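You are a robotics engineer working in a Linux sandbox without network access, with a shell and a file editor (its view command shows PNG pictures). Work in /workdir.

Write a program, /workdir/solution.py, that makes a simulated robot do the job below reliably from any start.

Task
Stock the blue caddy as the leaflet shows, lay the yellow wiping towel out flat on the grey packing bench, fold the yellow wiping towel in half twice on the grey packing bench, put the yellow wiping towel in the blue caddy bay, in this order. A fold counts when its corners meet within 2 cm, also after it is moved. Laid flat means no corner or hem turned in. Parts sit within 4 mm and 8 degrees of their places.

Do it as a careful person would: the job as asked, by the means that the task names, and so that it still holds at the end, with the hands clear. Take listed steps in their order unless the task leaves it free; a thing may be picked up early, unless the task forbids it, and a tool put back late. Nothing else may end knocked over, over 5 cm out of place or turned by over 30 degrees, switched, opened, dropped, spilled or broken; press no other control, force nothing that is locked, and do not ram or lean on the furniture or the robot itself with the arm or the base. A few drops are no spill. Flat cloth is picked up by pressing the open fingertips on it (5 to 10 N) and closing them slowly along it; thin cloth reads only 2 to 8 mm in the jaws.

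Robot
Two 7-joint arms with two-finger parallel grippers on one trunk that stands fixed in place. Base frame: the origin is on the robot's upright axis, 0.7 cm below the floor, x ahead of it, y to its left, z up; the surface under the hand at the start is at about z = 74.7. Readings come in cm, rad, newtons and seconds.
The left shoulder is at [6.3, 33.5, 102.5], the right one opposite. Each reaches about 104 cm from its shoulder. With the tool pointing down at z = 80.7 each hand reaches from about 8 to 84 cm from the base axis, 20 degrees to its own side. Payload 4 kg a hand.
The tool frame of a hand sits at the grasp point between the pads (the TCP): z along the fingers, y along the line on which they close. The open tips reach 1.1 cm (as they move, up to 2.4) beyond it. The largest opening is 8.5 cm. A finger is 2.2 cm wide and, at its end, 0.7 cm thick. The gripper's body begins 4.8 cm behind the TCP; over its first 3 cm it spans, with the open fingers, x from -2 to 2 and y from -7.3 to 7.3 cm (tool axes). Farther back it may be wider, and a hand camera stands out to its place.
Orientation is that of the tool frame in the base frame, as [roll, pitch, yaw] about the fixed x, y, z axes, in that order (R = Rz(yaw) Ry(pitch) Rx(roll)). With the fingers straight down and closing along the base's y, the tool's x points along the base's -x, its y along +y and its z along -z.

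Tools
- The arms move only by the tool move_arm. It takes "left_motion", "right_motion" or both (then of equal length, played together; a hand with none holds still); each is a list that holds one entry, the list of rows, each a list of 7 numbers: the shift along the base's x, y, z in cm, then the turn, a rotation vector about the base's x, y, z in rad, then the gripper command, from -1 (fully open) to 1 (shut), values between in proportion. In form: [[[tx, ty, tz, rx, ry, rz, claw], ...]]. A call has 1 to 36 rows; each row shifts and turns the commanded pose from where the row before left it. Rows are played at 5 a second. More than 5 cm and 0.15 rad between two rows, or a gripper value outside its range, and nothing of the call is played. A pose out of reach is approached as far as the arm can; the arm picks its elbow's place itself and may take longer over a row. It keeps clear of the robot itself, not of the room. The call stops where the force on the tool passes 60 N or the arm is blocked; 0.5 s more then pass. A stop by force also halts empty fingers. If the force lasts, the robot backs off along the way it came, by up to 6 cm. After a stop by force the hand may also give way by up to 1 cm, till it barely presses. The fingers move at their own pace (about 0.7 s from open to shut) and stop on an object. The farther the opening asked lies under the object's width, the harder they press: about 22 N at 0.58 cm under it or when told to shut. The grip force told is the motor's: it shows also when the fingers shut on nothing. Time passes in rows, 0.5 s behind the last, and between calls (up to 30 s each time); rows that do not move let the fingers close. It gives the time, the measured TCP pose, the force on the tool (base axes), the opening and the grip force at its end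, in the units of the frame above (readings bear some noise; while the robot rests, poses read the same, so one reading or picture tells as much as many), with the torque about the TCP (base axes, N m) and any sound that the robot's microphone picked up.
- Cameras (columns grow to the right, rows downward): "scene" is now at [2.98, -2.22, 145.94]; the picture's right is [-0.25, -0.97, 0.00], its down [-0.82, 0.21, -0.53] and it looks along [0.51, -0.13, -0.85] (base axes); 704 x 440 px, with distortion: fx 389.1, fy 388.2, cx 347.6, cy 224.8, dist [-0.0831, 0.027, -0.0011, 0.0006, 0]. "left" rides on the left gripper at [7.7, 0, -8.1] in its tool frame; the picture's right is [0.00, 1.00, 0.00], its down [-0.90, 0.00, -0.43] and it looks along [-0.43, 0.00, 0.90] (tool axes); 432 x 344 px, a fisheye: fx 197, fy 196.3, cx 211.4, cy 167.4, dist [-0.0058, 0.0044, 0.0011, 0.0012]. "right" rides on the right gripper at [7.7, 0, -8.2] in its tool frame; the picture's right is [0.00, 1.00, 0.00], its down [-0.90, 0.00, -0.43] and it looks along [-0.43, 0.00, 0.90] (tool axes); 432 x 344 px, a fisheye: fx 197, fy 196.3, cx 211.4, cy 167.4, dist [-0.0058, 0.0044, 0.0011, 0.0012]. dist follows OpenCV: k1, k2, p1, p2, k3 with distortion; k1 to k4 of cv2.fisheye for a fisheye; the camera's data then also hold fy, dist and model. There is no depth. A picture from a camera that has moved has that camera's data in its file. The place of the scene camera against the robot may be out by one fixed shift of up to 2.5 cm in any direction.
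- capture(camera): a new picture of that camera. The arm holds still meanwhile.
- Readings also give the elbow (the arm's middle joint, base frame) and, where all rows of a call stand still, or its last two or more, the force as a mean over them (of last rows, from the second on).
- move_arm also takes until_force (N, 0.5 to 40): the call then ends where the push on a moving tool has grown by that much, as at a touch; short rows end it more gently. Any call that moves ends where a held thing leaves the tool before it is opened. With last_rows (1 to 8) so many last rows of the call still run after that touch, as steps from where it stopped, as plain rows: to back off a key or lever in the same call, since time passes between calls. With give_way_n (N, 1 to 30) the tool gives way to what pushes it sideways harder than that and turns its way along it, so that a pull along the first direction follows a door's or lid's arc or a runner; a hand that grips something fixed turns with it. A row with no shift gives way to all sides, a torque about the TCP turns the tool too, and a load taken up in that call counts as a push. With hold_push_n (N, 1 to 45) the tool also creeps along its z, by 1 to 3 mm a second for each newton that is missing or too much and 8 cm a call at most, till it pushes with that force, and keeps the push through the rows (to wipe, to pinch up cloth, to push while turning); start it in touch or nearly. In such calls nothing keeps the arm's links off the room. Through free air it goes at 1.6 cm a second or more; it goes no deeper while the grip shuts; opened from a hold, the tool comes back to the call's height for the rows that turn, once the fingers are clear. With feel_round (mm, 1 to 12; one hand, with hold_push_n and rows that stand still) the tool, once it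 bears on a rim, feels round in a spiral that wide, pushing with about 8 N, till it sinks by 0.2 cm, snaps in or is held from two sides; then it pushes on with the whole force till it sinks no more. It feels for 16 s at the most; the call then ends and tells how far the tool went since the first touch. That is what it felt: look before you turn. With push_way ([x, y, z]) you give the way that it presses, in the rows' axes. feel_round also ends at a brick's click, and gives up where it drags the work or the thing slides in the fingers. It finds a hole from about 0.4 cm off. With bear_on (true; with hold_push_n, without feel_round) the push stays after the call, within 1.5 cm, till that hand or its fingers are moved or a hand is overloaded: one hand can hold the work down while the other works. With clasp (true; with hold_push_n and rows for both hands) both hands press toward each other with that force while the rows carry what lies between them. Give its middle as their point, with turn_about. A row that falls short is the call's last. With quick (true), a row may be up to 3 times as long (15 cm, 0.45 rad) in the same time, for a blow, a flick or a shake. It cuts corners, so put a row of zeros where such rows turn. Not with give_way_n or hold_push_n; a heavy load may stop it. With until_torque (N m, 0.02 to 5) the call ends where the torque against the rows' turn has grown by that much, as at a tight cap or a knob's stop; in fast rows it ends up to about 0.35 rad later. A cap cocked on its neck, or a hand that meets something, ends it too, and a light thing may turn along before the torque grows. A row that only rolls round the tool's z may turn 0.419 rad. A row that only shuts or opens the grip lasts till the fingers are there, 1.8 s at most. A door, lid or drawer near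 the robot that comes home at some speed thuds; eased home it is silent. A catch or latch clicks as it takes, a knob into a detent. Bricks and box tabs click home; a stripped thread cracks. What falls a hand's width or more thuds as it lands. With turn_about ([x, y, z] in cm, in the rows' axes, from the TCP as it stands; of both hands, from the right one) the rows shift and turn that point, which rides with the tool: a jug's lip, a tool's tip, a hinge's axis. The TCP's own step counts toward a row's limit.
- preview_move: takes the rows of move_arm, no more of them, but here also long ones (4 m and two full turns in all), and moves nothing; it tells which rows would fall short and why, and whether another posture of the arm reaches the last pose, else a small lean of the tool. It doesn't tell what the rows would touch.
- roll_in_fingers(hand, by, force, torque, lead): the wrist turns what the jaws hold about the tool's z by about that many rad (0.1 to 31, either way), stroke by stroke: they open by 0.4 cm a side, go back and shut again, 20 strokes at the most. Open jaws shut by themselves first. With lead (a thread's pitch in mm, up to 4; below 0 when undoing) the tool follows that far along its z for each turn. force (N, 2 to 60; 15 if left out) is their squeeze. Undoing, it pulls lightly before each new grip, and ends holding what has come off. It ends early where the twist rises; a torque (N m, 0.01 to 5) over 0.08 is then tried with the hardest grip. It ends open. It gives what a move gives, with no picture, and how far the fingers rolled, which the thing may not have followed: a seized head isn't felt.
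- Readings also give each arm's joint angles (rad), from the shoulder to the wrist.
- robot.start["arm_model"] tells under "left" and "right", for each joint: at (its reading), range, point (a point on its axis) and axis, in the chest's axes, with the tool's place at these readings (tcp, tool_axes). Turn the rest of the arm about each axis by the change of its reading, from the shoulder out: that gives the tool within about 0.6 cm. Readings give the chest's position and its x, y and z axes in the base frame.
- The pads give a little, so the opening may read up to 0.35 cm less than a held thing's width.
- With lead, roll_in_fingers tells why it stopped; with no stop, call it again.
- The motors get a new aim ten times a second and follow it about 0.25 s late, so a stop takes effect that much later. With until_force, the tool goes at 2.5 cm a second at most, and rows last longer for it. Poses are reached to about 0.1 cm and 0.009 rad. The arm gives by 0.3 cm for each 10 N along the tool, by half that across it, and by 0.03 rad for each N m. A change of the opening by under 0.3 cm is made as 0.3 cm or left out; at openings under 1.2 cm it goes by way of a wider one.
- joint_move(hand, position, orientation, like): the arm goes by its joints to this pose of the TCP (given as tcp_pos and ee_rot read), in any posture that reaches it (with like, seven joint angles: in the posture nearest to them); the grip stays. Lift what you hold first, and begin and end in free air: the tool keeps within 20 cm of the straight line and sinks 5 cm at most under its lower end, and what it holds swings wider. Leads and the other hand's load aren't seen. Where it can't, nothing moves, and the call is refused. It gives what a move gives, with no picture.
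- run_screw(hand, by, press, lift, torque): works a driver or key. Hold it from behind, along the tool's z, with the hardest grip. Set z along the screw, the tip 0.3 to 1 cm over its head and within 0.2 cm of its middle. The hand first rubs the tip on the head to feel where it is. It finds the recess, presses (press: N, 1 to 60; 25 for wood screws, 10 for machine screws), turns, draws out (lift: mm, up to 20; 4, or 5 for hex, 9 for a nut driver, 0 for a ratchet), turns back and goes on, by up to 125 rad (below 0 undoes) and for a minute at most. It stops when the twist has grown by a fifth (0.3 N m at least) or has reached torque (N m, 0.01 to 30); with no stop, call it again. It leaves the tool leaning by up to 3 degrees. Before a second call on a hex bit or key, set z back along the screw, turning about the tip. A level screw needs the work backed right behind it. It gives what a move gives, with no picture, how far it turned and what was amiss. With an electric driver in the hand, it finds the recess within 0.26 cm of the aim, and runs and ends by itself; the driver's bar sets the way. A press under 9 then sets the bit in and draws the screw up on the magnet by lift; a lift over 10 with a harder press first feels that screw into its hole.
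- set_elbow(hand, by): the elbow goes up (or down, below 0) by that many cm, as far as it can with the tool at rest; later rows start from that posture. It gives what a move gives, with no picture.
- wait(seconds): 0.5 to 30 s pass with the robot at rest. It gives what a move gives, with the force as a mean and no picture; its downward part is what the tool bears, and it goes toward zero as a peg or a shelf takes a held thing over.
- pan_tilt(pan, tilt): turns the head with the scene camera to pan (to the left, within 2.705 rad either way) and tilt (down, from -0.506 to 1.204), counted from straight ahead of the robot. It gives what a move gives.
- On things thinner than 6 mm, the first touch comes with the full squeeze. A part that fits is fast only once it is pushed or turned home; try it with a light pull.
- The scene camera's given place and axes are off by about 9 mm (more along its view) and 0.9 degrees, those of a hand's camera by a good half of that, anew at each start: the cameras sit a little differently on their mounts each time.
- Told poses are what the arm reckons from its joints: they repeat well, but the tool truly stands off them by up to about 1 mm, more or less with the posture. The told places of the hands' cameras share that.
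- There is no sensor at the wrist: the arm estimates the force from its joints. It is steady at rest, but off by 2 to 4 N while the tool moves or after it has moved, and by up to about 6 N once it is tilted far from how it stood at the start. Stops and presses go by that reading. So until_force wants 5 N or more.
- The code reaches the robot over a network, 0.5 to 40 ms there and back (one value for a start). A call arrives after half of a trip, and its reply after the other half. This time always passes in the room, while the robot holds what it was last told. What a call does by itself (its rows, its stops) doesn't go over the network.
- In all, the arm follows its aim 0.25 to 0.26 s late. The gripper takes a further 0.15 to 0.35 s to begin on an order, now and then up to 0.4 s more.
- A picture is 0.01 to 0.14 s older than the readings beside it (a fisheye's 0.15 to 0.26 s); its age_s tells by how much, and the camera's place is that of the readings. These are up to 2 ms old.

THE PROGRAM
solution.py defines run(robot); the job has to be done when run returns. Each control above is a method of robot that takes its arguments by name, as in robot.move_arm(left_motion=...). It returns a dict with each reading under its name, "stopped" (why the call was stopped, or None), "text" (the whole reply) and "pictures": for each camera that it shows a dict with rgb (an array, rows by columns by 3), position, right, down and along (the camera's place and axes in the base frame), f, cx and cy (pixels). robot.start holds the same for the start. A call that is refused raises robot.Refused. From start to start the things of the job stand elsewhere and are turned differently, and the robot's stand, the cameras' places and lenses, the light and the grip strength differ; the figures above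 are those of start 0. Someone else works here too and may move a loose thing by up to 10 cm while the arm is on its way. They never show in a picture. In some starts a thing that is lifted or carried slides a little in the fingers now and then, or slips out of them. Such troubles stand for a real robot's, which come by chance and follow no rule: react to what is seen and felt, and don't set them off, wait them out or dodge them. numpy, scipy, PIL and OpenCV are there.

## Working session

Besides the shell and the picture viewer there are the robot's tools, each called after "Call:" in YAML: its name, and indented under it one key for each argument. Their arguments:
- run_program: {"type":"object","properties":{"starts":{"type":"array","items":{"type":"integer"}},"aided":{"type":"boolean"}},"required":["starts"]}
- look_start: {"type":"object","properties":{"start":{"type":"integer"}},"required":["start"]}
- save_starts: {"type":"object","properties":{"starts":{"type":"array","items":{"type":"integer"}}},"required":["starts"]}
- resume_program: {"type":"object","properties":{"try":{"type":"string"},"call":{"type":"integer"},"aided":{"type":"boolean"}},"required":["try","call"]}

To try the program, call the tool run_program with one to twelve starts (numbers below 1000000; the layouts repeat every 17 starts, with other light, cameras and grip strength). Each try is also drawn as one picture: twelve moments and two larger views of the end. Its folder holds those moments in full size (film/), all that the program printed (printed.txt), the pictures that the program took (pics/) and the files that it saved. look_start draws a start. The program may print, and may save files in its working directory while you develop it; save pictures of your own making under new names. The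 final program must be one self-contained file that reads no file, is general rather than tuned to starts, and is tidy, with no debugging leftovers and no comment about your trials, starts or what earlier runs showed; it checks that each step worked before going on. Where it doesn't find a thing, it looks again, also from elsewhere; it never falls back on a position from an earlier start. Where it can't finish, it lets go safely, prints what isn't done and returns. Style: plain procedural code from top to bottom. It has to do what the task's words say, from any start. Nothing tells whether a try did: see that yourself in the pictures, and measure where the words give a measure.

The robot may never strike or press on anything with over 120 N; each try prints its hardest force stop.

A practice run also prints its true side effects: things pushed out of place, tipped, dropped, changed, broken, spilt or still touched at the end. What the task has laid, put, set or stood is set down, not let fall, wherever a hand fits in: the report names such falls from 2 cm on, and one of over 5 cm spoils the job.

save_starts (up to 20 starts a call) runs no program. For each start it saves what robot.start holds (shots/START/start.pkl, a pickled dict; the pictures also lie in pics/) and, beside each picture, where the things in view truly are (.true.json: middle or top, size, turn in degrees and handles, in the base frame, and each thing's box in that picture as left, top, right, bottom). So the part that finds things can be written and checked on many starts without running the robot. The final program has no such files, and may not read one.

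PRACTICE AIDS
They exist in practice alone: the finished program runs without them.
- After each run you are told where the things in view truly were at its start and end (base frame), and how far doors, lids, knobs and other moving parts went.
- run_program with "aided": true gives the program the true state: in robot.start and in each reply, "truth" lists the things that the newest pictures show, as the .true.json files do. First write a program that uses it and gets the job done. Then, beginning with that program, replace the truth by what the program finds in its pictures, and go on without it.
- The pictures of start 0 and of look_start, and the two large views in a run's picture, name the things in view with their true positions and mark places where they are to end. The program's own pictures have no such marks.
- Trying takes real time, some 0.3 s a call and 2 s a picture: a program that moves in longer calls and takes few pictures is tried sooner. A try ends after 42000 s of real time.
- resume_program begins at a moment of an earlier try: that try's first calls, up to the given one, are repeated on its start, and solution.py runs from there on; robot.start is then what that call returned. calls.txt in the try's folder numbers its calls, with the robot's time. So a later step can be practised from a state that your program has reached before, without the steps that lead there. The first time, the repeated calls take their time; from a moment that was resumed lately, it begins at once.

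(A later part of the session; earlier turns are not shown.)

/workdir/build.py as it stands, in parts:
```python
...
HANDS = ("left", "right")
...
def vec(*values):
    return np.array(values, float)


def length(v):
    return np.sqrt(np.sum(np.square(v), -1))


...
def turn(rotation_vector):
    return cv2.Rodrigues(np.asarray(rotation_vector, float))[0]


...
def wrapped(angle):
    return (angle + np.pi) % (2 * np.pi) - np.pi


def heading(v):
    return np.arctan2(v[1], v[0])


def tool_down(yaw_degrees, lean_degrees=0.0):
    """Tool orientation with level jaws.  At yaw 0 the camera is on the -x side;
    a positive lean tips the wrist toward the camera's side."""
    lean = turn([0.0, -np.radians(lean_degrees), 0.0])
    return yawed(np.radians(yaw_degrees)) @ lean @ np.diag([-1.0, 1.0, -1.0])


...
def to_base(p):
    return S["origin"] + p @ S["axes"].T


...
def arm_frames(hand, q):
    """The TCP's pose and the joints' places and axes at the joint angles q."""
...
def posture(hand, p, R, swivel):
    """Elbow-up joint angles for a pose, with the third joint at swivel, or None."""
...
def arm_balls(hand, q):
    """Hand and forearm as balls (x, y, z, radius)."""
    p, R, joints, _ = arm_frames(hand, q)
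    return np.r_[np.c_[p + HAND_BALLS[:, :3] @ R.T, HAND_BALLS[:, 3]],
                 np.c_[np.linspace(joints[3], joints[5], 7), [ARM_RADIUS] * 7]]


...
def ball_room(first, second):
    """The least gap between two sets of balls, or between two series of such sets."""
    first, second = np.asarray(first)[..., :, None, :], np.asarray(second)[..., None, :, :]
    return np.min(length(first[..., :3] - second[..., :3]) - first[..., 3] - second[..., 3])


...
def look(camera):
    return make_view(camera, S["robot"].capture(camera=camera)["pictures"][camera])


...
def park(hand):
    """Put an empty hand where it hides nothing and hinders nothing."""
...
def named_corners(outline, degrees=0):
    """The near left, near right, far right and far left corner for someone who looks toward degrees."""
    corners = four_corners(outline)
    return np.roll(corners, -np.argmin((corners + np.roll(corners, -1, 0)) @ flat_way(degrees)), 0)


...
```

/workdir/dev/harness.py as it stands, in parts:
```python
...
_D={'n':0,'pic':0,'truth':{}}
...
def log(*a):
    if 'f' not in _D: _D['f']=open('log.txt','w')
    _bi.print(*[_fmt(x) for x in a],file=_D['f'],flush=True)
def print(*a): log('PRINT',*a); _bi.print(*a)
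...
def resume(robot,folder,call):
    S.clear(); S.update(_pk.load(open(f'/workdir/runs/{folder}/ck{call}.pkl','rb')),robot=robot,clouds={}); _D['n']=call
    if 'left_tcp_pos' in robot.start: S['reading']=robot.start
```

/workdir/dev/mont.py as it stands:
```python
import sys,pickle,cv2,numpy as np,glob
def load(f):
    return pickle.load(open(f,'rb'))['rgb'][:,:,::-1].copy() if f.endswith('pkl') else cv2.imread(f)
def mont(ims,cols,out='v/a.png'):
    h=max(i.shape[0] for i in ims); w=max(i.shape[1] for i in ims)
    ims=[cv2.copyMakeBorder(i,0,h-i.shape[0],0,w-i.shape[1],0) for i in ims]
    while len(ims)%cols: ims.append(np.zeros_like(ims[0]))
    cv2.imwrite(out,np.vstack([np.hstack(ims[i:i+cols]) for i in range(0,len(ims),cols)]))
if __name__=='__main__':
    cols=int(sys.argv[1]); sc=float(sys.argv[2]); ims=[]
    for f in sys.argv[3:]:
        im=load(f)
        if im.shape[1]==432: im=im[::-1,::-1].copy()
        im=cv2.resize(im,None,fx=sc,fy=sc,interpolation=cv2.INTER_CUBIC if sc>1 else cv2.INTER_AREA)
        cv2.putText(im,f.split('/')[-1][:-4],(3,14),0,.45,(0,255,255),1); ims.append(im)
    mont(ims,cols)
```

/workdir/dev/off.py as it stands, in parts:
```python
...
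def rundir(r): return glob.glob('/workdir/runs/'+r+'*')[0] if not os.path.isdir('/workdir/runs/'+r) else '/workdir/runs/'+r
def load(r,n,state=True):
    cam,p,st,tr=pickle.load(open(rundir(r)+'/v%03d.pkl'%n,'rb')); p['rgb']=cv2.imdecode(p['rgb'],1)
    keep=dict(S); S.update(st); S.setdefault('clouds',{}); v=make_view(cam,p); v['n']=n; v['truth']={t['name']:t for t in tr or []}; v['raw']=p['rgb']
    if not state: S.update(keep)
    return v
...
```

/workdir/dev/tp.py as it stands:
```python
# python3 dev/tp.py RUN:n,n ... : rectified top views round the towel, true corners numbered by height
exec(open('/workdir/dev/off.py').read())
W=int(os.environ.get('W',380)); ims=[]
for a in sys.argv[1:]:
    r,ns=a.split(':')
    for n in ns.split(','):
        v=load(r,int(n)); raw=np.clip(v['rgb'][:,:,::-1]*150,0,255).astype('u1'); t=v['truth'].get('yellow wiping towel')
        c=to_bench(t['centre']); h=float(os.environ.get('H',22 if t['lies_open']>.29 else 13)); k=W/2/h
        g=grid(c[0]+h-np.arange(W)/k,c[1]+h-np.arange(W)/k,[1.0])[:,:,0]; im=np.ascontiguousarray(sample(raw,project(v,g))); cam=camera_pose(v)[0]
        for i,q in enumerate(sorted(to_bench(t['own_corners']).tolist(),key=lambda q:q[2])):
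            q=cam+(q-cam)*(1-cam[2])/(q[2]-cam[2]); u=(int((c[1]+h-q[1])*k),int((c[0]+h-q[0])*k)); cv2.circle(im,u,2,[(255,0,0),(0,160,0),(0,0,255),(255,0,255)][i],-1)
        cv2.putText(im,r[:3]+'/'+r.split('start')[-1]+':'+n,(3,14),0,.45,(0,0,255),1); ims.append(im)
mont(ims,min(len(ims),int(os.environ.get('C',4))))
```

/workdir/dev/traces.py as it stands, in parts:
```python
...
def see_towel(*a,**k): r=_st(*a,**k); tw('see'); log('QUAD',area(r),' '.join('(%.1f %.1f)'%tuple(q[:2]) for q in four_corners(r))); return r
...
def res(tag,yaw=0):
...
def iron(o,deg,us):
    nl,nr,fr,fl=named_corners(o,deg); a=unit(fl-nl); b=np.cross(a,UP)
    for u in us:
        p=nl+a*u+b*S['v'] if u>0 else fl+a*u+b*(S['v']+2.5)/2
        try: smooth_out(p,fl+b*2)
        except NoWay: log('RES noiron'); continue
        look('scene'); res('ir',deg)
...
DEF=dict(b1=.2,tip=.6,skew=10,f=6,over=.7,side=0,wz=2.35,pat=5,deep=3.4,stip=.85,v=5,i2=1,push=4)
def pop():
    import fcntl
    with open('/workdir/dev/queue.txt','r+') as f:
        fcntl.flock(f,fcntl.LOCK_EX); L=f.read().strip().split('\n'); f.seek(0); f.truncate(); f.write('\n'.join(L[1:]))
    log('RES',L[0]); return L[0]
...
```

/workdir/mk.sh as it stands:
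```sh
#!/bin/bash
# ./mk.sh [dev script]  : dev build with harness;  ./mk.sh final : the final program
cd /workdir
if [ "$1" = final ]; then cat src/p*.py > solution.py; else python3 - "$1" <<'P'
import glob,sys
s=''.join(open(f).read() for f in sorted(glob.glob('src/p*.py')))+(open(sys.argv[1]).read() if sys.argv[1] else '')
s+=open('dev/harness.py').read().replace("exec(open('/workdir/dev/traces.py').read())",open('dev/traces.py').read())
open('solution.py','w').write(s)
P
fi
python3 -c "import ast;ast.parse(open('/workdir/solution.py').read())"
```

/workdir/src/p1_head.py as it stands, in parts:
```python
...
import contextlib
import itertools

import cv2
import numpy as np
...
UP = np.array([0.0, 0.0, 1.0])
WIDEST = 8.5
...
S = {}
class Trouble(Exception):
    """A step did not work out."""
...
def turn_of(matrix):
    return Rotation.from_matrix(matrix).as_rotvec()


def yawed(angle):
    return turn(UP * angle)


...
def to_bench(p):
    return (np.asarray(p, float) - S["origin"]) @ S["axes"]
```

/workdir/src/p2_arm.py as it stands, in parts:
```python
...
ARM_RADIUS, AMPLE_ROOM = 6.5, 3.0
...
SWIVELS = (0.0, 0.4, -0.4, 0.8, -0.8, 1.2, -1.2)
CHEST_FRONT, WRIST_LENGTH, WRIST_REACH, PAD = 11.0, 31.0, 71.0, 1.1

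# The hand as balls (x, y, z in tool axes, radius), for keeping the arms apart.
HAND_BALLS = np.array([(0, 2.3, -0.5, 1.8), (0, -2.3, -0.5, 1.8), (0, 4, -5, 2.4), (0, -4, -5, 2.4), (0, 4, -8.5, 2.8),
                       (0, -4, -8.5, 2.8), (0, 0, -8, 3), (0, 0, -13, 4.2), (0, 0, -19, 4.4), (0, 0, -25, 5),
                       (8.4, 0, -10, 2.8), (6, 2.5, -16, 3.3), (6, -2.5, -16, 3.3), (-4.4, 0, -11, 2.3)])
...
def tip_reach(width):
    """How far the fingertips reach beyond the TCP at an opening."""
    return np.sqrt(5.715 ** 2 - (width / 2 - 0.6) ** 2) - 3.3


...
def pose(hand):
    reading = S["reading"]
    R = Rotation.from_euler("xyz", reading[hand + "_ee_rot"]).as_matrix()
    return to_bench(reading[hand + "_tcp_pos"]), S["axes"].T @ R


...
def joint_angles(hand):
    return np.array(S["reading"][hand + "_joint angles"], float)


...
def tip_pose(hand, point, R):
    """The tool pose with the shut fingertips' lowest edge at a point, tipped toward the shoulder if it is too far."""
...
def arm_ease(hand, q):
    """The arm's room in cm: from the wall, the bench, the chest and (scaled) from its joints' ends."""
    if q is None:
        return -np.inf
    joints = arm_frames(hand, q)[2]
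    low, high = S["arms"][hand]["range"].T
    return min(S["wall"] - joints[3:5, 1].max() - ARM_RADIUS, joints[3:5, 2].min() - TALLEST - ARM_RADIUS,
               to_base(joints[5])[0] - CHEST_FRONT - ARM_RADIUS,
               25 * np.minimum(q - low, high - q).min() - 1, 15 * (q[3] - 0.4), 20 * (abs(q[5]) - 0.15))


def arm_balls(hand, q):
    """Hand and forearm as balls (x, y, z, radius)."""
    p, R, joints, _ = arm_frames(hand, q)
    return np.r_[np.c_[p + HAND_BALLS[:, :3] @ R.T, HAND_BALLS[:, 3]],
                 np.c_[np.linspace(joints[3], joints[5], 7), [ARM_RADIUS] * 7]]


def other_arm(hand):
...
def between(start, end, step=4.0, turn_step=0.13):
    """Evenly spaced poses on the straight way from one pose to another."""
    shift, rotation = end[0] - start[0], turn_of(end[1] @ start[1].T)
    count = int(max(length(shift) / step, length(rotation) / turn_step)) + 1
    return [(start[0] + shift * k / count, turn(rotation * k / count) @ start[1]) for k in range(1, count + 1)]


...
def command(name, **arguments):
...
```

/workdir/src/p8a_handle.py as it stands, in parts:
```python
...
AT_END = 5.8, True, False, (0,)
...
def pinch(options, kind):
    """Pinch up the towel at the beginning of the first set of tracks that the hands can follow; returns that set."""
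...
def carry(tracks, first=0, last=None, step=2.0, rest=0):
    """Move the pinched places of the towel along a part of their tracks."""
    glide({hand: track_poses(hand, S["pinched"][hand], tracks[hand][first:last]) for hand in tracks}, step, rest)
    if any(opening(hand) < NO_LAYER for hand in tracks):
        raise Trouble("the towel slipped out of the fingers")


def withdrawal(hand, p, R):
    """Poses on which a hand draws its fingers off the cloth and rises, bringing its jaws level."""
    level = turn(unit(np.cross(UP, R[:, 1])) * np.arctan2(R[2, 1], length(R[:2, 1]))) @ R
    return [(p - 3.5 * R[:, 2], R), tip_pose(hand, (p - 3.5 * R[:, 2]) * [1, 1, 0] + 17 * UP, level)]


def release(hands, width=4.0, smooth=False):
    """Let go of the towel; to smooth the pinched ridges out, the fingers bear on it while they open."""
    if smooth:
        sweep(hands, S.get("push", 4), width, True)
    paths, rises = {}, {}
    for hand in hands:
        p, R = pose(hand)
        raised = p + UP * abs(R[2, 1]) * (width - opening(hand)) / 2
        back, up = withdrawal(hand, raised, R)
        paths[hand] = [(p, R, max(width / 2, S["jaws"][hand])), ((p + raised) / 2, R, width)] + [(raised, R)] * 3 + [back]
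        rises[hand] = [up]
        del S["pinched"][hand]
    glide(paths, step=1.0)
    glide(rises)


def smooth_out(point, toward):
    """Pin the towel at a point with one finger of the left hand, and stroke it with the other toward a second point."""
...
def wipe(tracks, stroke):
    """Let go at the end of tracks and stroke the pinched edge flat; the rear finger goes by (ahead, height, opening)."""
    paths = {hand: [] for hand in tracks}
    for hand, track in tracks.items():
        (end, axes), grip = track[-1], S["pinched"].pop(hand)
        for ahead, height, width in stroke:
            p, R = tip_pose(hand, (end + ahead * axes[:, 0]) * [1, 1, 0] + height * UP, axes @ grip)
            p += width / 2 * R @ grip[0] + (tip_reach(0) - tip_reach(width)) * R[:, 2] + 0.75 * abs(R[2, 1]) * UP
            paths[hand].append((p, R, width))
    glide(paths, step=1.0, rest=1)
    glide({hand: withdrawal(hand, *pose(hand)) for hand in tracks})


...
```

```bash
cd /workdir
f(){ grep -v " pic \|^TW\|^QUAD" runs/055_start$1/log.txt | sed -n "/^#$2 /,/^#$3 /p" | cut -c1-${4:-230}; }; f 18 158 162; grep "NOTE 16[14]" runs/055_start18/log.txt; grep "NOTE 162" runs/054_start28/log.txt; echo; f 24 308 311; grep "NOTE 31" runs/055_start24/log.txt; echo; grep -B2 "NOTE.*row 10" runs/055_start19/log.txt | cut -c1-200;  grep -B2 "NOTE.*row 10" runs/055_start27/log.txt | cut -c1-200; grep -B3 "NOTE.*row 5 (right" runs/055_start95/log.txt | cut -c1-200 | tail -4; echo; f 95 406 423 200 | grep -v "hold_push\|until"
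```

```text
#158 move_ t416 l [-16.64 -28.84 2.82] R(-169,-0,0) F [ 1 -2 9] w 0.40 q3 -0.06 ey -10.63 r [ 13.85 -28.66 2.86] R(-170,-0,-0) F [-1 -1 8] w 0.44 q3 -0.09 ey -40.14 
RES pinch l 0.40 r 0.44
#159 move_ t423 l [-16.46 -15.22 18.88] R(-180,0,-0) F [0 0 0] w 0.40 q3 -0.12 ey 5.10 r [ 13.98 -15.41 18.8 ] R(-180,0,0) F [-2 0 -2] w 0.40 q3 -0.04 ey -33.97 
#160 move_ t430 l [-16.43 -37.14 3.54] R(-179,-3,-28) F [2 0 0] w 0.40 q3 0.03 ey -23.51 r [ 14.23 -37.32 3.44] R(-180,-0,-34) F [-2 0 0] w 0.40 q3 -0.52 ey -64.68 
#161 move_ t433 l [-16.62 -38.43 6.92] R(-179,-3,-28) F [ 0 -1 -1] w 4.00 q3 0.04 ey -23.83 r [ 14.27 -39.23 7.07] R(-180,-0,-34) F [-2 -1 2] w 4.00 q3 -0.53 ey -65.27 
!! NOTE 161 left hand out of reach, approached as far as the arm can: row 10 (row 10: the arm would meet the other arm; short by 0.4 cm and 0.0 rad)
!! TROUBLE in fold_first a pose was out of reach
RES trouble a pose was out of reach
#162 move_ t435 r [ 14.24 -39.19 21.07] R(-180,-0,-34) F [0 0 2] w 4.00 q3 -0.57 ey -63.19 
!! NOTE 161 left hand out of reach, approached as far as the arm can: row 10 (row 10: the arm would meet the other arm; short by 0.4 cm and 0.0 rad)
!! NOTE 164 left hand out of reach, approached as far as the arm can: row 4 (row 4: joint 6 at its end (1 is at the shoulder); short by 2.2 cm and 0.0 rad)
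!! NOTE 162 left hand out of reach, approached as far as the arm can: row 6 (row 6: the arm would meet the other arm; short by 0.6 cm and 0.0 rad)

#308 move_ t830 l [-15.37 -27.17 4.49] R(-36,0,-0) F [0 0 1] w 0.64 q3 1.18 ey -21.50 r [-15.09 -50.92 4.64] R(-10,-8,0) F [2 1 1] w 0.48 q3 -0.63 ey -62.73 
#309 move_ t833 l [-15.33 -27.17 7.94] R(-36,-0,-0) F [0 1 0] w 4.03 q3 1.39 ey -22.41 
#310 move_ t834 l [-15.36 -27.16 10.49] R(-36,0,-0) F [0 1 0] w 4.03 q3 1.47 ey -22.46 
!! NOTE 310 left hand out of reach, approached as far as the arm can: row 2 (row 2: the arm would meet the robot's body; short by 1.2 cm and 0.0 rad)
PRINT towel: a pose was out of reach; looking again
#311 move_ t838 r [-14.63 -51.05 8.05] R(-10,-8,0) F [-2 0 -2] w 4.99 q3 -0.78 ey -63.35 
!! NOTE 310 left hand out of reach, approached as far as the arm can: row 2 (row 2: the arm would meet the robot's body; short by 1.2 cm and 0.0 rad)
!! NOTE 313 left hand out of reach, approached as far as the arm can: row 1 (row 1: the arm would meet the robot's body; short by 1.0 cm and 0.0 rad)
!! NOTE 314 left hand out of reach, approached as far as the arm can: row 1 (row 1: the arm would meet the robot's body; short by 1.0 cm and 0.0 rad)

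#241 move_ t614 l [-0.55 2.32 3.17] R(-173,-0,0) F [0 1 3] w 8.07 q3 -0.29 ey 10.14 
#242 move_ t616 l [-0.56 2.31 6.14] R(-173,-0,0) F [0 0 0] w 8.00 q3 -0.31 ey 10.29 
!! NOTE 242 stopped in row 10 (left hand): the held thing left the tool; the commanded pose is now the measured one
#404 move_ t1104 l [ 14.31 -15.1 2.57] R(-0,0,-0) F [ 4 -2 5] w 4.87 q3 -0.18 ey -3.45 r [ 12.72 -42.68 2.68] R(-180,-41,-1) F [-2 3 5] w 5.04 q3 -0.15 ey -49.19 
#405 move_ t1107 l [ 14.24 -14.77 4.88] R(0,-0,-0) F [ 3 2 -2] w 5.04 q3 -0.18 ey -2.97 r [ 10.79 -43.16 4.19] R(-180,-40,-0) F [-1 2 -1] w 4.96 q3 -0.12 ey -49.14 
!! NOTE 405 stopped in row 10 (left hand): the held thing left the tool; the commanded pose is now the measured one
#249 move_ t610 r [ 7.72 -14.81 3.07] R(-97,-8,0) F [ 2 -2 7] w 0.41 q3 -1.06 ey -47.87 
RES pinch r 0.41
#250 move_ t611 r [ 7.22 -14.85 10.99] R(-97,-8,-0) F [-2 2 -1] w 0.00 q3 -1.07 ey -47.89 
!! NOTE 250 stopped in row 5 (right hand): the held thing left the tool; the commanded pose is now the measured one

#406 move_ t1023 l [-16.45 -23.38 20.96] R(-44,0,0) F [ 1 0 -1] w 5.83 q3 1.17 ey -25.78 r [ 2.22 -65.41 34.12] R(-176,-0,-0) F [0 2 0] w 5.83 q3 0.06 ey -66.27 
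#407 move_ t1026 l [-15.77 -23.22 16.49] R(-90,8,-0) F [0 1 0] w 5.83 q3 0.86 ey -20.91 
#408 joint t1032 r [-15.39 -35.7 16.49] R(-269,8,-0) F [-1 2 0] w 5.83 q3 0.76 ey -50.40 
#410 move_ t1034 l [-15.68 -23.06 5.55] R(-90,8,-0) F [1 0 2] w 5.83 q3 0.71 ey -23.88 r [-15.41 -35.79 5.55] R(-270,8,0) F [-1 2 -2] w 5.83 q3 0.54 ey -43.84 
#417 move_ t1054 l [-12.74 -23.17 3.07] R(-90,8,0) F [-1 0 6] w 0.84 q3 0.67 ey -24.19 r [-12.46 -35.69 3. ] R(-270,8,0) F [-4 4 9] w 0.81 q3 0.48 ey -42.50 
RES pinch l 0.84 r 0.81
#418 move_ t1060 l [ 10.32 -22.95 4.84] R(-90,8,-0) F [-2 -2 2] w 0.81 q3 0.70 ey -18.71 r [ 10.18 -35.71 4.86] R(-270,8,0) F [-1 5 2] w 0.75 q3 0.58 ey -42.58 
#419 move_ t1069 l [ 18.17 -22.51 4.91] R(-90,9,5) F [ 0 -1 2] w 6.00 q3 1.61 ey -11.25 r [ 18.13 -35.76 4.59] R(-270,8,0) F [-2 1 1] w 6.03 q3 0.60 ey -43.90 
#420 move_ t1070 l [ 18.12 -22.52 3.46] R(-90,9,5) F [2 0 4] w 6.00 q3 1.61 ey -13.09 r [ 18.22 -35.71 3.28] R(-270,8,0) F [0 1 5] w 6.03 q3 0.59 ey -43.78 
#421 move_ t1072 l [ 17.39 -21.44 19.32] R(-89,13,13) F [ 0 0 -1] w 6.00 q3 1.63 ey -20.10 r [ 18.19 -36.62 19.24] R(-270,8,-0) F [-1 1 0] w 6.03 q3 0.63 ey -46.76 
= fold_second -> None [1.3s]
#422 move_ t1073 r [ 18.11 -36.58 21.01] R(-270,8,-0) F [-1 2 0] w 6.03 q3 0.64 ey -47.11 
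#423 move_ t1077 r [ 2.3 -65.46 33.99] R(-177,0,-0) F [-1 2 1] w 6.03 q3 0.45 ey -62.81 
```

```bash
cd /workdir && rm -f v/a.png; W=300 C=5 python3 dev/tp.py 055_start95:28,33,66,71 055_start19:36 055_start27:28,33 055_start29:70,75 055_start26:45
```

```text
(no output)
```

View /workdir/v/a.png

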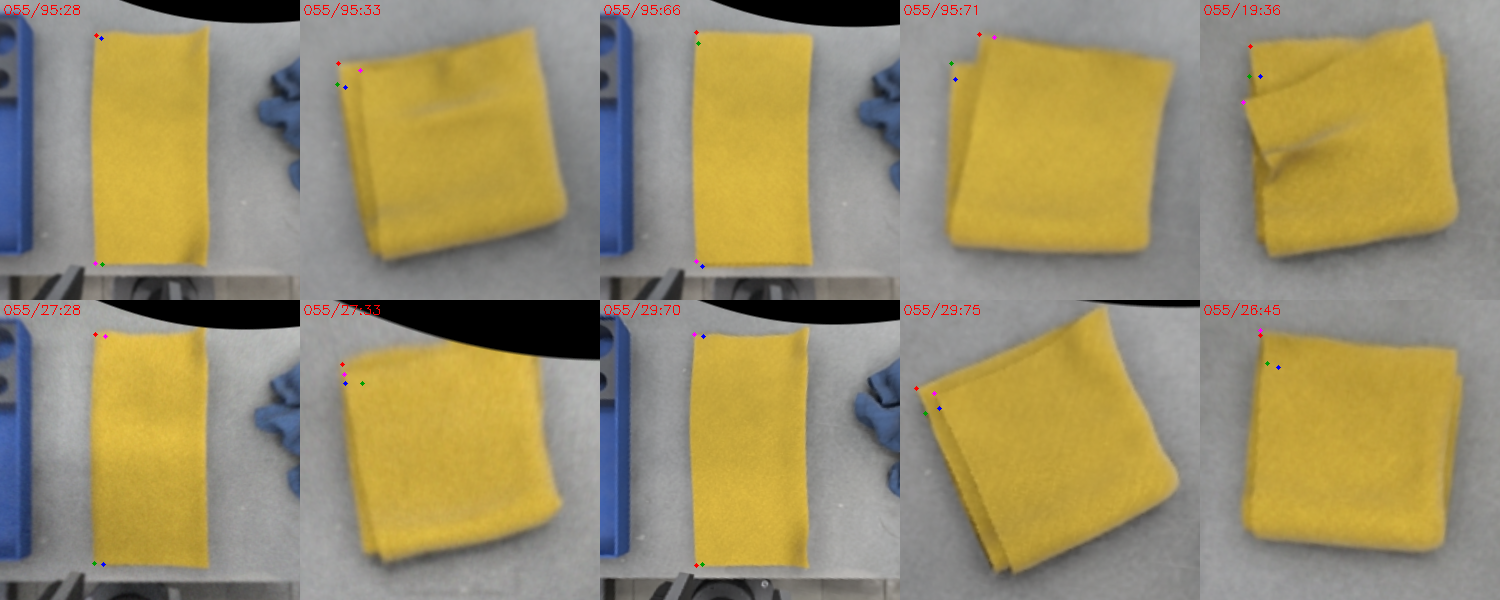

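```bash
cd /workdir && cat > dev/e15.py <<'E'
exec(open('dev/off.py').read())
import re
def RR3(y,l,t):
    from scipy.optimize import least_squares
    def f(x):
        a=turn(x)@tool_down(y,l); return [wrapped(heading(a[:,1])-np.pi/2-np.radians(y)),np.arctan2(-a[2,0],-a[2,2])-np.radians(l),np.arcsin(a[2,1])-np.radians(t)]
    return turn(least_squares(f,np.zeros(3)).x)@tool_down(y,l)
def qs(run,call):
    Q={}
    for l in open(rundir(run)+'/log.txt'):
        m=re.match(r'#(\d+) (move|joint)',l)
        if m and int(m.group(1))<=call:
            for h,p,r,q3 in re.findall(r'([lr]) \[([^]]*)\] R\(([^)]*)\).*?q3 (\S+)',l): Q['left' if h=='l' else 'right']=(p,r,q3)
    return {h:posture(h,vec(*map(float,p.split())),RR3(*map(float,r.split(','))),float(q3)) for h,(p,r,q3) in Q.items()}
if __name__=='__main__':
  for run,call in (('055_start18',161),('055_start18',159),('054_start28',162),('054_start49',133),('054_start49',131),('055_start95',418),('055_start95',419),('055_start24',310),('055_start24',308),('055_start24',306)):
    load(run,14); Q=qs(run,call)
    if any(q is None for q in Q.values()): print(run,call,None); continue
    B={}
    for h in HANDS:
        j=arm_frames(h,Q[h])[2]; B[h]=np.r_[arm_balls(h,Q[h]),np.c_[np.linspace(j[1],j[3],7),[6.5]*7]]
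    d=length(B['left'][:,None,:3]-B['right'][:,:3])-B['left'][:,None,3]-B['right'][:,3]; i=np.unravel_index(d.argmin(),d.shape)
    j=to_base(arm_frames('left',Q['left'])[2])
    print(run,call,'room %.1f'%ball_room(*[arm_balls(h,Q[h]) for h in HANDS]),'with upper %.1f'%d.min(),*map(int,i),'| left q',Q['left'],'wrist',j[5],'elbow',j[3])
E
python3 dev/e15.py; python3 -c "
import pickle,numpy as np
np.set_printoptions(precision=2,suppress=True)
s=pickle.load(open('/workdir/shots/0/start.pkl','rb'));print(np.array(s['arm_model']['left']['range']).T)"; grep -h "would meet\|at its end\|REFUSED" runs/0[345]*/log.txt | grep -o "(row.*\|REFUSED.*" | cut -c1-130 | sed 's/row [0-9]*//; s/short by.*//' | sort | uniq -c
```

```text
055_start18 161 room 11.5 with upper -3.1 20 23 | left q [ 1.32  1.31  0.04  0.43  0.18  1.84 -1.21] wrist [ 24.44 -36.27 107.91] elbow [ 16.75  -6.25 113.23]
055_start18 159 room 6.6 with upper 6.6 20 16 | left q [ 0.85  0.34 -0.12  1.86  0.05  0.94 -0.91] wrist [ 29.1    1.22 123.51] elbow [ 15.74  22.76 142.11]
054_start28 162 room 1.7 with upper 1.7 11 17 | left q [ 1.74  1.12  1.58  1.41 -0.99  1.41 -0.51] wrist [ 30.29 -14.9  122.08] elbow [  0.57  -4.82 120.17]
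054_start49 133 room 6.7 with upper 6.7 11 16 | left q [ 0.05  0.87 -1.39  1.74  0.88  1.32 -1.48] wrist [ 35.41   2.05 123.05] elbow [ 37.67  32.57 130.23]
054_start49 131 room 8.5 with upper 8.5 11 17 | left q [ 0.67  0.42 -0.17  1.67  0.08  1.06 -0.52] wrist [ 36.93   1.49 125.64] elbow [ 19.66  22.83 140.97]
055_start95 418 room 2.5 with upper 2.5 13 13 | left q [ 0.69  1.21  0.7   0.77 -0.81  1.33 -1.51] wrist [ 66.61   1.68 108.98] elbow [ 36.96   8.47 116.98]
055_start95 419 room 3.3 with upper 3.3 13 13 | left q [ 0.55  1.47  1.61  0.2  -1.74  1.57 -1.69] wrist [ 71.84   1.44 108.85] elbow [ 42.42  12.2  106.11]
055_start24 310 room 11.5 with upper 11.5 5 11 | left q [ 1.76  1.17  1.47  1.6  -1.17  1.47 -2.66] wrist [ 30.3  -11.92 114.58] elbow [ -0.23  -5.44 118.44]
055_start24 308 room 11.7 with upper 11.7 5 4 | left q [ 1.7   1.11  1.18  1.64 -1.1   1.19 -2.7 ] wrist [ 30.29 -11.93 108.58] elbow [  2.21  -4.71 120.76]
055_start24 306 room 11.0 with upper 11.0 18 11 | left q [ 1.27  1.21  1.04  1.11 -1.01  1.29 -2.01] wrist [ 46.78 -14.99 107.66] elbow [ 18.49  -4.6  116.66]
[[-3.05 -2.2  -3.05  0.03 -3.05 -2.04 -3.05]
 [ 3.05  2.2   3.05  2.53  3.05  2.04  3.05]]
      3 (: joint 4 at its end (1 is at the shoulder); 
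      1 (: joint 6 at its end (1 is at the shoulder); 
      3 (: the arm would meet the other arm; 
      3 (: the arm would meet the robot's body; 
      1 REFUSED 238 joint_move it found no way there; nothing moved
```

```bash
cd /workdir && python3 - <<'E'
import re,glob
for d in sorted(glob.glob('runs/05[45]*')):
    L=open(d+'/log.txt').read().split('\n')
    for i,l in enumerate(L):
        if l.startswith('>> fold_second'):
            j=next((k for k in range(i,len(L)) if L[k].startswith('RES pinch')),None)
            r=next((L[k] for k in range(i,len(L)) if L[k].startswith('RES f2')),None)
            if not r: continue
            w=re.findall(r' w (\S+)',L[j+1]); R=re.findall(r'R\(([^)]*)\)',L[j+2]); 
            q=next(L[k] for k in range(j,len(L)) if L[k].startswith('QUAD')); c=sorted([tuple(map(float,x.split())) for x in re.findall(r'\(([^)]*)\)',q)]); c=sorted(c[:2],key=lambda p:p[1])
            print(d[5:8],d[14:],L[j][10:],'->',*w,*[x.split(',',1)[1] for x in R],'rot %.0f'%(-57*(c[1][0]-c[0][0])/(c[1][1]-c[0][1])),r[7:].replace('0.','.'))
E
```

```text
054 20 l 0.81 r 0.85 -> 0.72 0.85 25,2 -8,0 rot 10 x(-1.3 1.6 1.7) y(.0 -.2 .7) z(.4 1.3 .9 2.0) GAP 3.1
054 22 l 0.84 r 1.20 -> 0.84 0.84 6,10 -45,24 rot -4 x(1.2 2.7 2.2) y(1.8 .7 3.6) z(.4 1.5 2.0 3.9) GAP 4.2
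054 23 l 1.19 r 1.23 -> 0.88 1.19 8,-0 8,0 rot -1 x(.4 1.4 -.1) y(.6 .5 -.3) z(.4 1.0 1.7 3.0) GAP 1.7
054 27 l 1.45 r 0.84 -> 1.32 0.76 15,0 10,-46 rot 9 x(2.4 .4 2.3) y(-2.8 .3 -.7) z(.4 .4 .9 2.2) GAP 3.7
054 32 l 1.25 r 1.01 -> 0.94 1.01 10,15 16,-0 rot 1 x(.2 1.7 .7) y(.4 1.3 1.1) z(.1 .7 1.1 1.8) GAP 2.2
054 35 l 1.03 r 0.96 -> 0.96 0.91 12,8 8,0 rot 8 x(-1.0 1.3 -2.5) y(1.0 -.3 1.7) z(.4 1.0 2.5 2.6) GAP 4.4
054 42 l 0.79 r 0.89 -> 0.76 0.79 0,0 16,-0 rot -0 x(1.1 1.4 .5) y(.2 .1 .5) z(.3 .9 1.6 2.6) GAP 1.4
054 46 l 1.05 r 1.20 -> 0.93 0.88 8,0 8,0 rot -4 x(.1 1.2 -.4) y(1.4 1.4 1.2) z(.3 .7 1.7 2.2) GAP 1.8
054 95 l 0.75 r 0.96 -> 0.75 0.96 2,7 24,0 rot 19 x(-1.4 -9.2 -6.2) y(.7 -.1 2.4) z(.4 1.1 2.7 3.5) GAP 9.2
054 98 l 0.80 r 0.80 -> 0.76 0.80 -0,-0 17,-2 rot 7 x(.5 1.5 -.4) y(1.2 1.4 1.3) z(.3 .6 1.8 1.9) GAP 2.1
055 17 l 0.85 r 1.04 -> 0.85 0.85 8,0 8,-0 rot 6 x(-.2 1.5 .4) y(1.0 .1 -.4) z(.3 .8 1.3 2.6) GAP 1.9
055 17 l 0.85 r 0.79 -> 0.88 0.79 8,-0 8,0 rot -15 x(1.0 1.8 .8) y(.1 .1 -.4) z(.3 .9 1.8 2.2) GAP 1.8
055 19 l 1.01 r 0.80 -> 1.04 0.80 8,0 -32,-0 rot 9 x(-.3 1.7 -3.5) y(.8 .6 .9) z(.4 .9 1.8 2.8) GAP 5.2
055 21 l 0.94 r 1.01 -> 0.86 0.97 8,0 -24,0 rot -0 x(.5 .8 -.5) y(.6 .5 -.1) z(.5 1.1 1.7 3.3) GAP 1.5
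055 24 l 0.80 r 0.83 -> 0.80 0.80 8,0 8,-0 rot 6 x(.1 1.7 1.2) y(.7 .4 -.2) z(.4 1.0 1.5 2.6) GAP 1.7
055 25 l 1.20 r 0.89 -> 1.03 0.79 9,2 -24,-0 rot 2 x(.4 1.4 .4) y(.7 .3 -.6) z(.4 1.0 1.6 2.8) GAP 1.5
055 26 l 1.00 r 0.88 -> 1.00 0.84 8,0 8,-0 rot -5 x(.1 2.2 1.5) y(.9 1.4 1.0) z(.4 .8 1.3 3.2) GAP 2.6
055 27 l 1.15 r 0.88 -> 1.07 0.48 16,0 11,-45 rot 12 x(.0 -.6 1.3) y(-1.5 -.4 .2) z(.4 .4 2.2 .9) GAP 2.1
055 29 l 0.88 r 0.82 -> 0.88 0.82 -16,0 -43,11 rot 8 x(.9 1.9 .1) y(.3 .5 .6) z(.5 .9 1.8 2.3) GAP 2.0
055 29 l 0.99 r 1.16 -> 0.88 0.92 -16,0 -41,7 rot 28 x(-.7 1.1 .1) y(1.1 1.7 -.1) z(.5 1.0 1.7 2.8) GAP 2.1
055 33 l 0.84 r 0.92 -> 0.81 0.81 8,-0 8,0 rot -8 x(.5 1.9 .8) y(.8 -.0 -.6) z(.4 .8 1.7 2.5) GAP 1.9
055 49 l 0.96 r 1.28 -> 0.96 1.25 9,2 8,0 rot -0 x(.4 1.2 -.3) y(.7 1.0 .7) z(.3 1.0 1.6 2.2) GAP 1.5
055 95 l 0.81 r 0.84 -> 0.81 0.84 9,5 16,0 rot 12 x(-.0 1.4 .5) y(.6 .3 -1.6) z(.2 .8 1.5 2.1) GAP 2.3
055 95 l 0.84 r 0.81 -> 0.81 0.75 9,5 8,0 rot -3 x(1.2 3.3 2.6) y(.3 -2.3 -3.6) z(.2 .6 1.3 2.0) GAP 4.4
```

```bash
cd /workdir && for r in runs/04[2-6]* runs/05[23]*; do echo $r $(stat -c %y $r | cut -c12-19) $(wc -l < $r/calls.txt); done; head -3 runs/055_start17/calls.txt | cut -c1-200; ls runs/055_start17 | grep -v pkl
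```

```text
runs/042_start15 07:01:33 186
runs/043_start15 07:07:23 183
runs/044_start15 07:12:39 184
runs/045_start15 07:19:13 183
runs/046_start15 07:33:22 196
runs/052_start15 08:48:46 185
runs/053_start15 08:51:46 185
1 0.0 s capture
2 7.8 s joint_move
3 9.5 s move_arm
calls.txt
film
film.png
log.txt
pics
printed.txt
solution.py
```

```bash
cd /workdir && cat > dev/ed.py <<'E'
def sub(f,a,b):
    f='/workdir/'+f; s=open(f).read(); assert s.count(a)==1,(f,a,s.count(a)); open(f,'w').write(s.replace(a,b))
def redef(f,name,new):
    import re
    f='/workdir/'+f; s=open(f).read(); m=re.search(r'^def %s\(.*?\n(?=\n\n|\n*\Z)'%name,s,re.S|re.M); assert m,name
    open(f,'w').write(s[:m.start()]+new.lstrip('\n')+s[m.end()+(0 if new else 2):])
E
python3 - <<'E'
exec(open('/workdir/dev/ed.py').read())
sub('src/p2_arm.py','''               to_base(joints[5])[0] - CHEST_FRONT - ARM_RADIUS,
''','''               to_base(joints[5])[0] - CHEST_FRONT - ARM_RADIUS, length(to_base(joints[3])[:2] - MAST) - MAST_ROOM,
''')
sub('src/p2_arm.py','''CHEST_FRONT, WRIST_LENGTH, WRIST_REACH, PAD = 11.0, 31.0, 71.0, 1.1
''','''CHEST_FRONT, MAST, MAST_ROOM = 11.0, (-12.0, 0.0), 16.0
WRIST_LENGTH, WRIST_REACH, PAD = 31.0, 71.0, 1.1
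''')
redef('src/p2_arm.py','arm_balls','''
def arm_balls(hand, q):
    """Hand and arm as balls (x, y, z, radius)."""
    p, R, joints, _ = arm_frames(hand, q)
    return np.r_[np.c_[p + HAND_BALLS[:, :3] @ R.T, HAND_BALLS[:, 3]],
                 np.c_[np.linspace(joints[[1, 3]], joints[[3, 5]], 7).reshape(-1, 3), [ARM_RADIUS] * 14]]
''')
redef('src/p2_arm.py','glide','''
def raise_elbows():
    """Bring the elbows up, where they are least in the way, while the hands stay put."""
    for hand in HANDS:
        if abs(joint_angles(hand)[2]) > 0.3 and arm_ease(hand, posture(hand, *pose(hand), 0.0)) > 0:
            with contextlib.suppress(NoWay):
                command("set_elbow", hand=hand, by=25)


def play(steps, tries, **options):
    """Play poses (position, orientation, opening) as rows; returns whether the move ended at a touch."""
    rows = {hand: [] for hand in steps}
    for hand, poses in steps.items():
        for start, (p, R, width) in zip([pose(hand)] + poses, poses):
            change = np.ravel([p - start[0], turn_of(R @ start[1].T)] @ S["axes"].T)
            rows[hand].append(np.r_[change, 1 - 2 * width / WIDEST].round(6).tolist())
    for first in range(0, len(rows[hand]), 36):
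        stopped = command("move_arm", **{h + "_motion": [rows[h][first:first + 36]] for h in steps}, **options)
        short = re.search(r"out of reach.*?row (\\d+)", S["reading"]["text"])
        if stopped and "as much as was asked" in stopped:
            return True
        if stopped:
            raise (Slip if "left the tool" in stopped else Trouble)(f"a move was stopped: {stopped}")
        if short and not tries:
            raise Trouble("a pose was out of reach")
        if short:
            raise_elbows()
            return glide({h: steps[h][first + int(short[1]) - 1:] for h in steps}, 4.5, tries=tries - 1, **options)
    if any(length(pose(hand)[0] - steps[hand][-1][0]) > 1.5 for hand in steps):
        raise Trouble("a hand fell short")
    return False


def glide(paths, step=4.0, rest=0, tries=2, **options):
    """Move hands on straight lines through waypoints (position, orientation[, opening]).

    With until_force, returns whether the move ended at a touch.
    """
    at, steps = {hand: pose(hand) for hand in paths}, {hand: [] for hand in paths}
    for waypoints in zip(*paths.values()):
        count = max(len(between(at[hand], goal, step)) for hand, goal in zip(paths, waypoints))
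        shares = np.cumsum(np.r_[0.3, 0.7, np.ones(count - 2), 0.7, 0.3] if count > 2 else np.ones(count)) / count
        for hand, goal in zip(paths, waypoints):
            (p, R), at[hand] = at[hand], goal[:2]
            S["jaws"][hand] = width = goal[2] if len(goal) > 2 else S["jaws"][hand]
            steps[hand] += [(p + k * (goal[0] - p), turn(k * turn_of(goal[1] @ R.T)) @ R, width) for k in shares]
    return play({hand: poses + poses[-1:] * rest for hand, poses in steps.items()}, tries, **options)
''')
sub('src/p1_head.py','import itertools\n','import itertools\nimport re\n')
sub('src/p8a_handle.py','''    glide(paths, step=1.0)
    glide(rises)''','''    try:
        glide(paths, step=1.0)
        glide(rises)
    except Slip:
        glide(rises, step=2.0)''')
sub('src/p8a_handle.py','''            p, R = tip_pose(hand, (end + ahead * axes[:, 0]) * [1, 1, 0] + height * UP, axes @ grip)
            p += width / 2 * R @ grip[0] + (tip_reach(0) - tip_reach(width)) * R[:, 2] + 0.75 * abs(R[2, 1]) * UP
''','''            p, R = tip_pose(hand, (end + (ahead + width / 2) * axes[:, 0]) * [1, 1, 0] + height * UP, axes @ grip)
            p += width / 2 * (R @ grip[0] - axes[:, 0]) + (tip_reach(0) - tip_reach(width)) * R[:, 2]
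            p += 0.75 * abs(R[2, 1]) * UP
''')
E
cat > dev/d9.py <<'E'
def f2carry(outline):
    near_left, near_right, far_right, far_left = named_corners(outline)
    axes, tracks = yawed(heading(far_left + far_right - near_left - near_right)), {}
    for hand, near, far, inset in (("left", near_left, far_left, -2.3), ("right", near_right, far_right, 2.3)):
        start, end = near + axes @ vec(S["f"], inset, 0), far + axes @ vec(S["over"] - S["f"], inset + S["side"], 0)
        tracks[hand] = [(start + share * (end - start) + height * UP, axes) for share, height in ((0, 0), (0.12, 5), (0.45, 9.5), (0.75, 7), (1, S['ez']), (1.4, 2.5))]
    carry(pinch([tracks], AT_END), 1, -1, step=1.3)
    return {hand: track[:-1] for hand, track in tracks.items()}
def snap(tag,hands=HANDS):
    n=[look(h)['n'] for h in hands]; look('scene'); c=to_bench(_D['truth']['yellow wiping towel']['own_corners'])[_D['order'][0]]; res('%s%s L1(%.1f %.1f)'%(tag,n,*c[:2]))
def wipe_steps(tracks,stroke):
    for ahead,height,width,*pic in stroke:
        paths={}
        for hand,track in tracks.items():
            (end,axes),grip=track[-1],S['pinched'][hand]
            p, R = tip_pose(hand, (end + (ahead + width / 2) * axes[:, 0]) * [1, 1, 0] + height * UP, axes @ grip)
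            p += width / 2 * (R @ grip[0] - axes[:, 0]) + (tip_reach(0) - tip_reach(width)) * R[:, 2]+0.75 * abs(R[2, 1]) * UP
            paths[hand]=[(p,R,width)]
        with contextlib.suppress(Slip): glide(paths,step=1.0,rest=1)
        if pic: snap('a%.1f'%ahead)
def dev_run(robot):
    _D['film']=False; ck,q=eval(pop()); resume(robot,*ck); S.update(DEF); S.update(over=-.3,ez=2.5,v=4,push=5); S.update(q)
    look('scene'); res('f1'); tr=f2carry(S['towel']); snap('laid')
    wipe_steps(tr,S['stroke']); S['pinched'].clear(); glide({hand: withdrawal(hand, *pose(hand)) for hand in tr})
    park('right'); o=see_towel(S['site']+vec(8,0,0),height=1.4); res('f2')
    if S.get('irons'): iron(o,0,S['irons'])
E
echo "('055_start19',175),dict(stroke=[(0,2.5,2),(-1,2.6,4,1),(-3.5,3,7,1),(-1,2.8,7,1),(1,2.55,7,1),(3,2.4,6,1),(5,2.35,6,1),(7,2.35,6,1)])" > dev/queue.txt; ./mk.sh dev/d9.py
```

```text
(no output)
```

Call:
resume_program:
  try: "055_start19"
  call: 175
  aided: true

```text
start 19: the program ran to its end; ended at 503 s after 53 calls; force stops 0; side effects: none; picture: runs/056_start19/film.png
truly, at the start (base frame, cm): soda wash bottle middle [63.8, 44.8, 81.0], turned -100.0 degrees; top-up water bottle middle [83.6, 45.8, 81.5], turned -147.0 degrees; terminal grease tub middle [56.0, 52.6, 78.0], turned -88.0 degrees; bulb hydrometer middle [82.7, 53.9, 82.0], turned -138.0 degrees; spare fuse tube middle [34.0, 48.8, 78.1], turned 151.0 degrees; plus post adapter middle [48.2, 44.7, 77.7], turned -88.0 degrees; minus post adapter middle [33.1, 55.6, 77.2], turned 107.0 degrees; terminal brush middle [40.2, 44.5, 79.6], turned -88.0 degrees; yellow wiping towel middle [54.6, 1.2, 76.7], its own corners [[53.0, -2.7, 75.1], [44.5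, 2.1, 75.1], [50.9, 9.7, 77.0], [64.0, -10.4, 75.1]], 30% lying open; grey packing bench top [73.9, -9.3, 74.8], turned -88.0 degrees; blue caddy bay top [47.8, 27.0, 75.3], turned -88.0 degrees; supplies stand middle [52.1, 48.6, 75.7], turned -88.0 degrees; blue call-out caddy middle [53.3, 27.2, 76.6], turned -88.0 degrees; blue work t-shirt middle [56.2, -31.2, 78.9], its own corners (two of the hem, then the upper outer ends) [[60.2, -17.5, 74.9], [58.0, -31.2, 74.9], [48.3, -22.9, 75.0], [63.8, -24.0, 74.9]], the middle of its top edge [55.8, -45.2, 75.7], 13% lying open
truly, at the end (base frame, cm): soda wash bottle middle [63.8, 44.8, 81.0], turned -100.0 degrees; top-up water bottle middle [83.6, 45.8, 81.5], turned -147.0 degrees; terminal grease tub middle [56.0, 52.6, 78.0], turned -88.0 degrees; bulb hydrometer middle [82.7, 53.9, 82.0], turned -138.0 degrees; spare fuse tube middle [34.0, 48.8, 78.1], turned 151.0 degrees; plus post adapter middle [48.2, 44.7, 77.7], turned -88.0 degrees; minus post adapter middle [33.1, 55.6, 77.2], turned 107.0 degrees; terminal brush middle [40.2, 44.5, 79.6], turned -88.0 degrees; yellow wiping towel middle [63.9, -1.4, 75.9], its own corners [[71.2, 6.7, 75.1], [70.9, 7.3, 75.6], [71.1, 7.4, 76.7], [69.8, 6.8, 77.0]], 27% lying open; grey packing bench top [73.9, -9.3, 74.8], turned -88.0 degrees; blue caddy bay top [47.8, 27.2, 75.3], turned -89.0 degrees; supplies stand middle [52.1, 48.6, 75.7], turned -88.0 degrees; blue call-out caddy middle [53.3, 27.3, 76.6], turned -89.0 degrees; blue work t-shirt middle [56.2, -31.2, 78.9], its own corners (two of the hem, then the upper outer ends) [[58.6, -17.0, 74.9], [58.0, -31.2, 74.9], [48.3, -22.9, 75.0], [63.8, -24.0, 74.9]], the middle of its top edge [55.8, -45.2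, 75.7], 13% lying open
```

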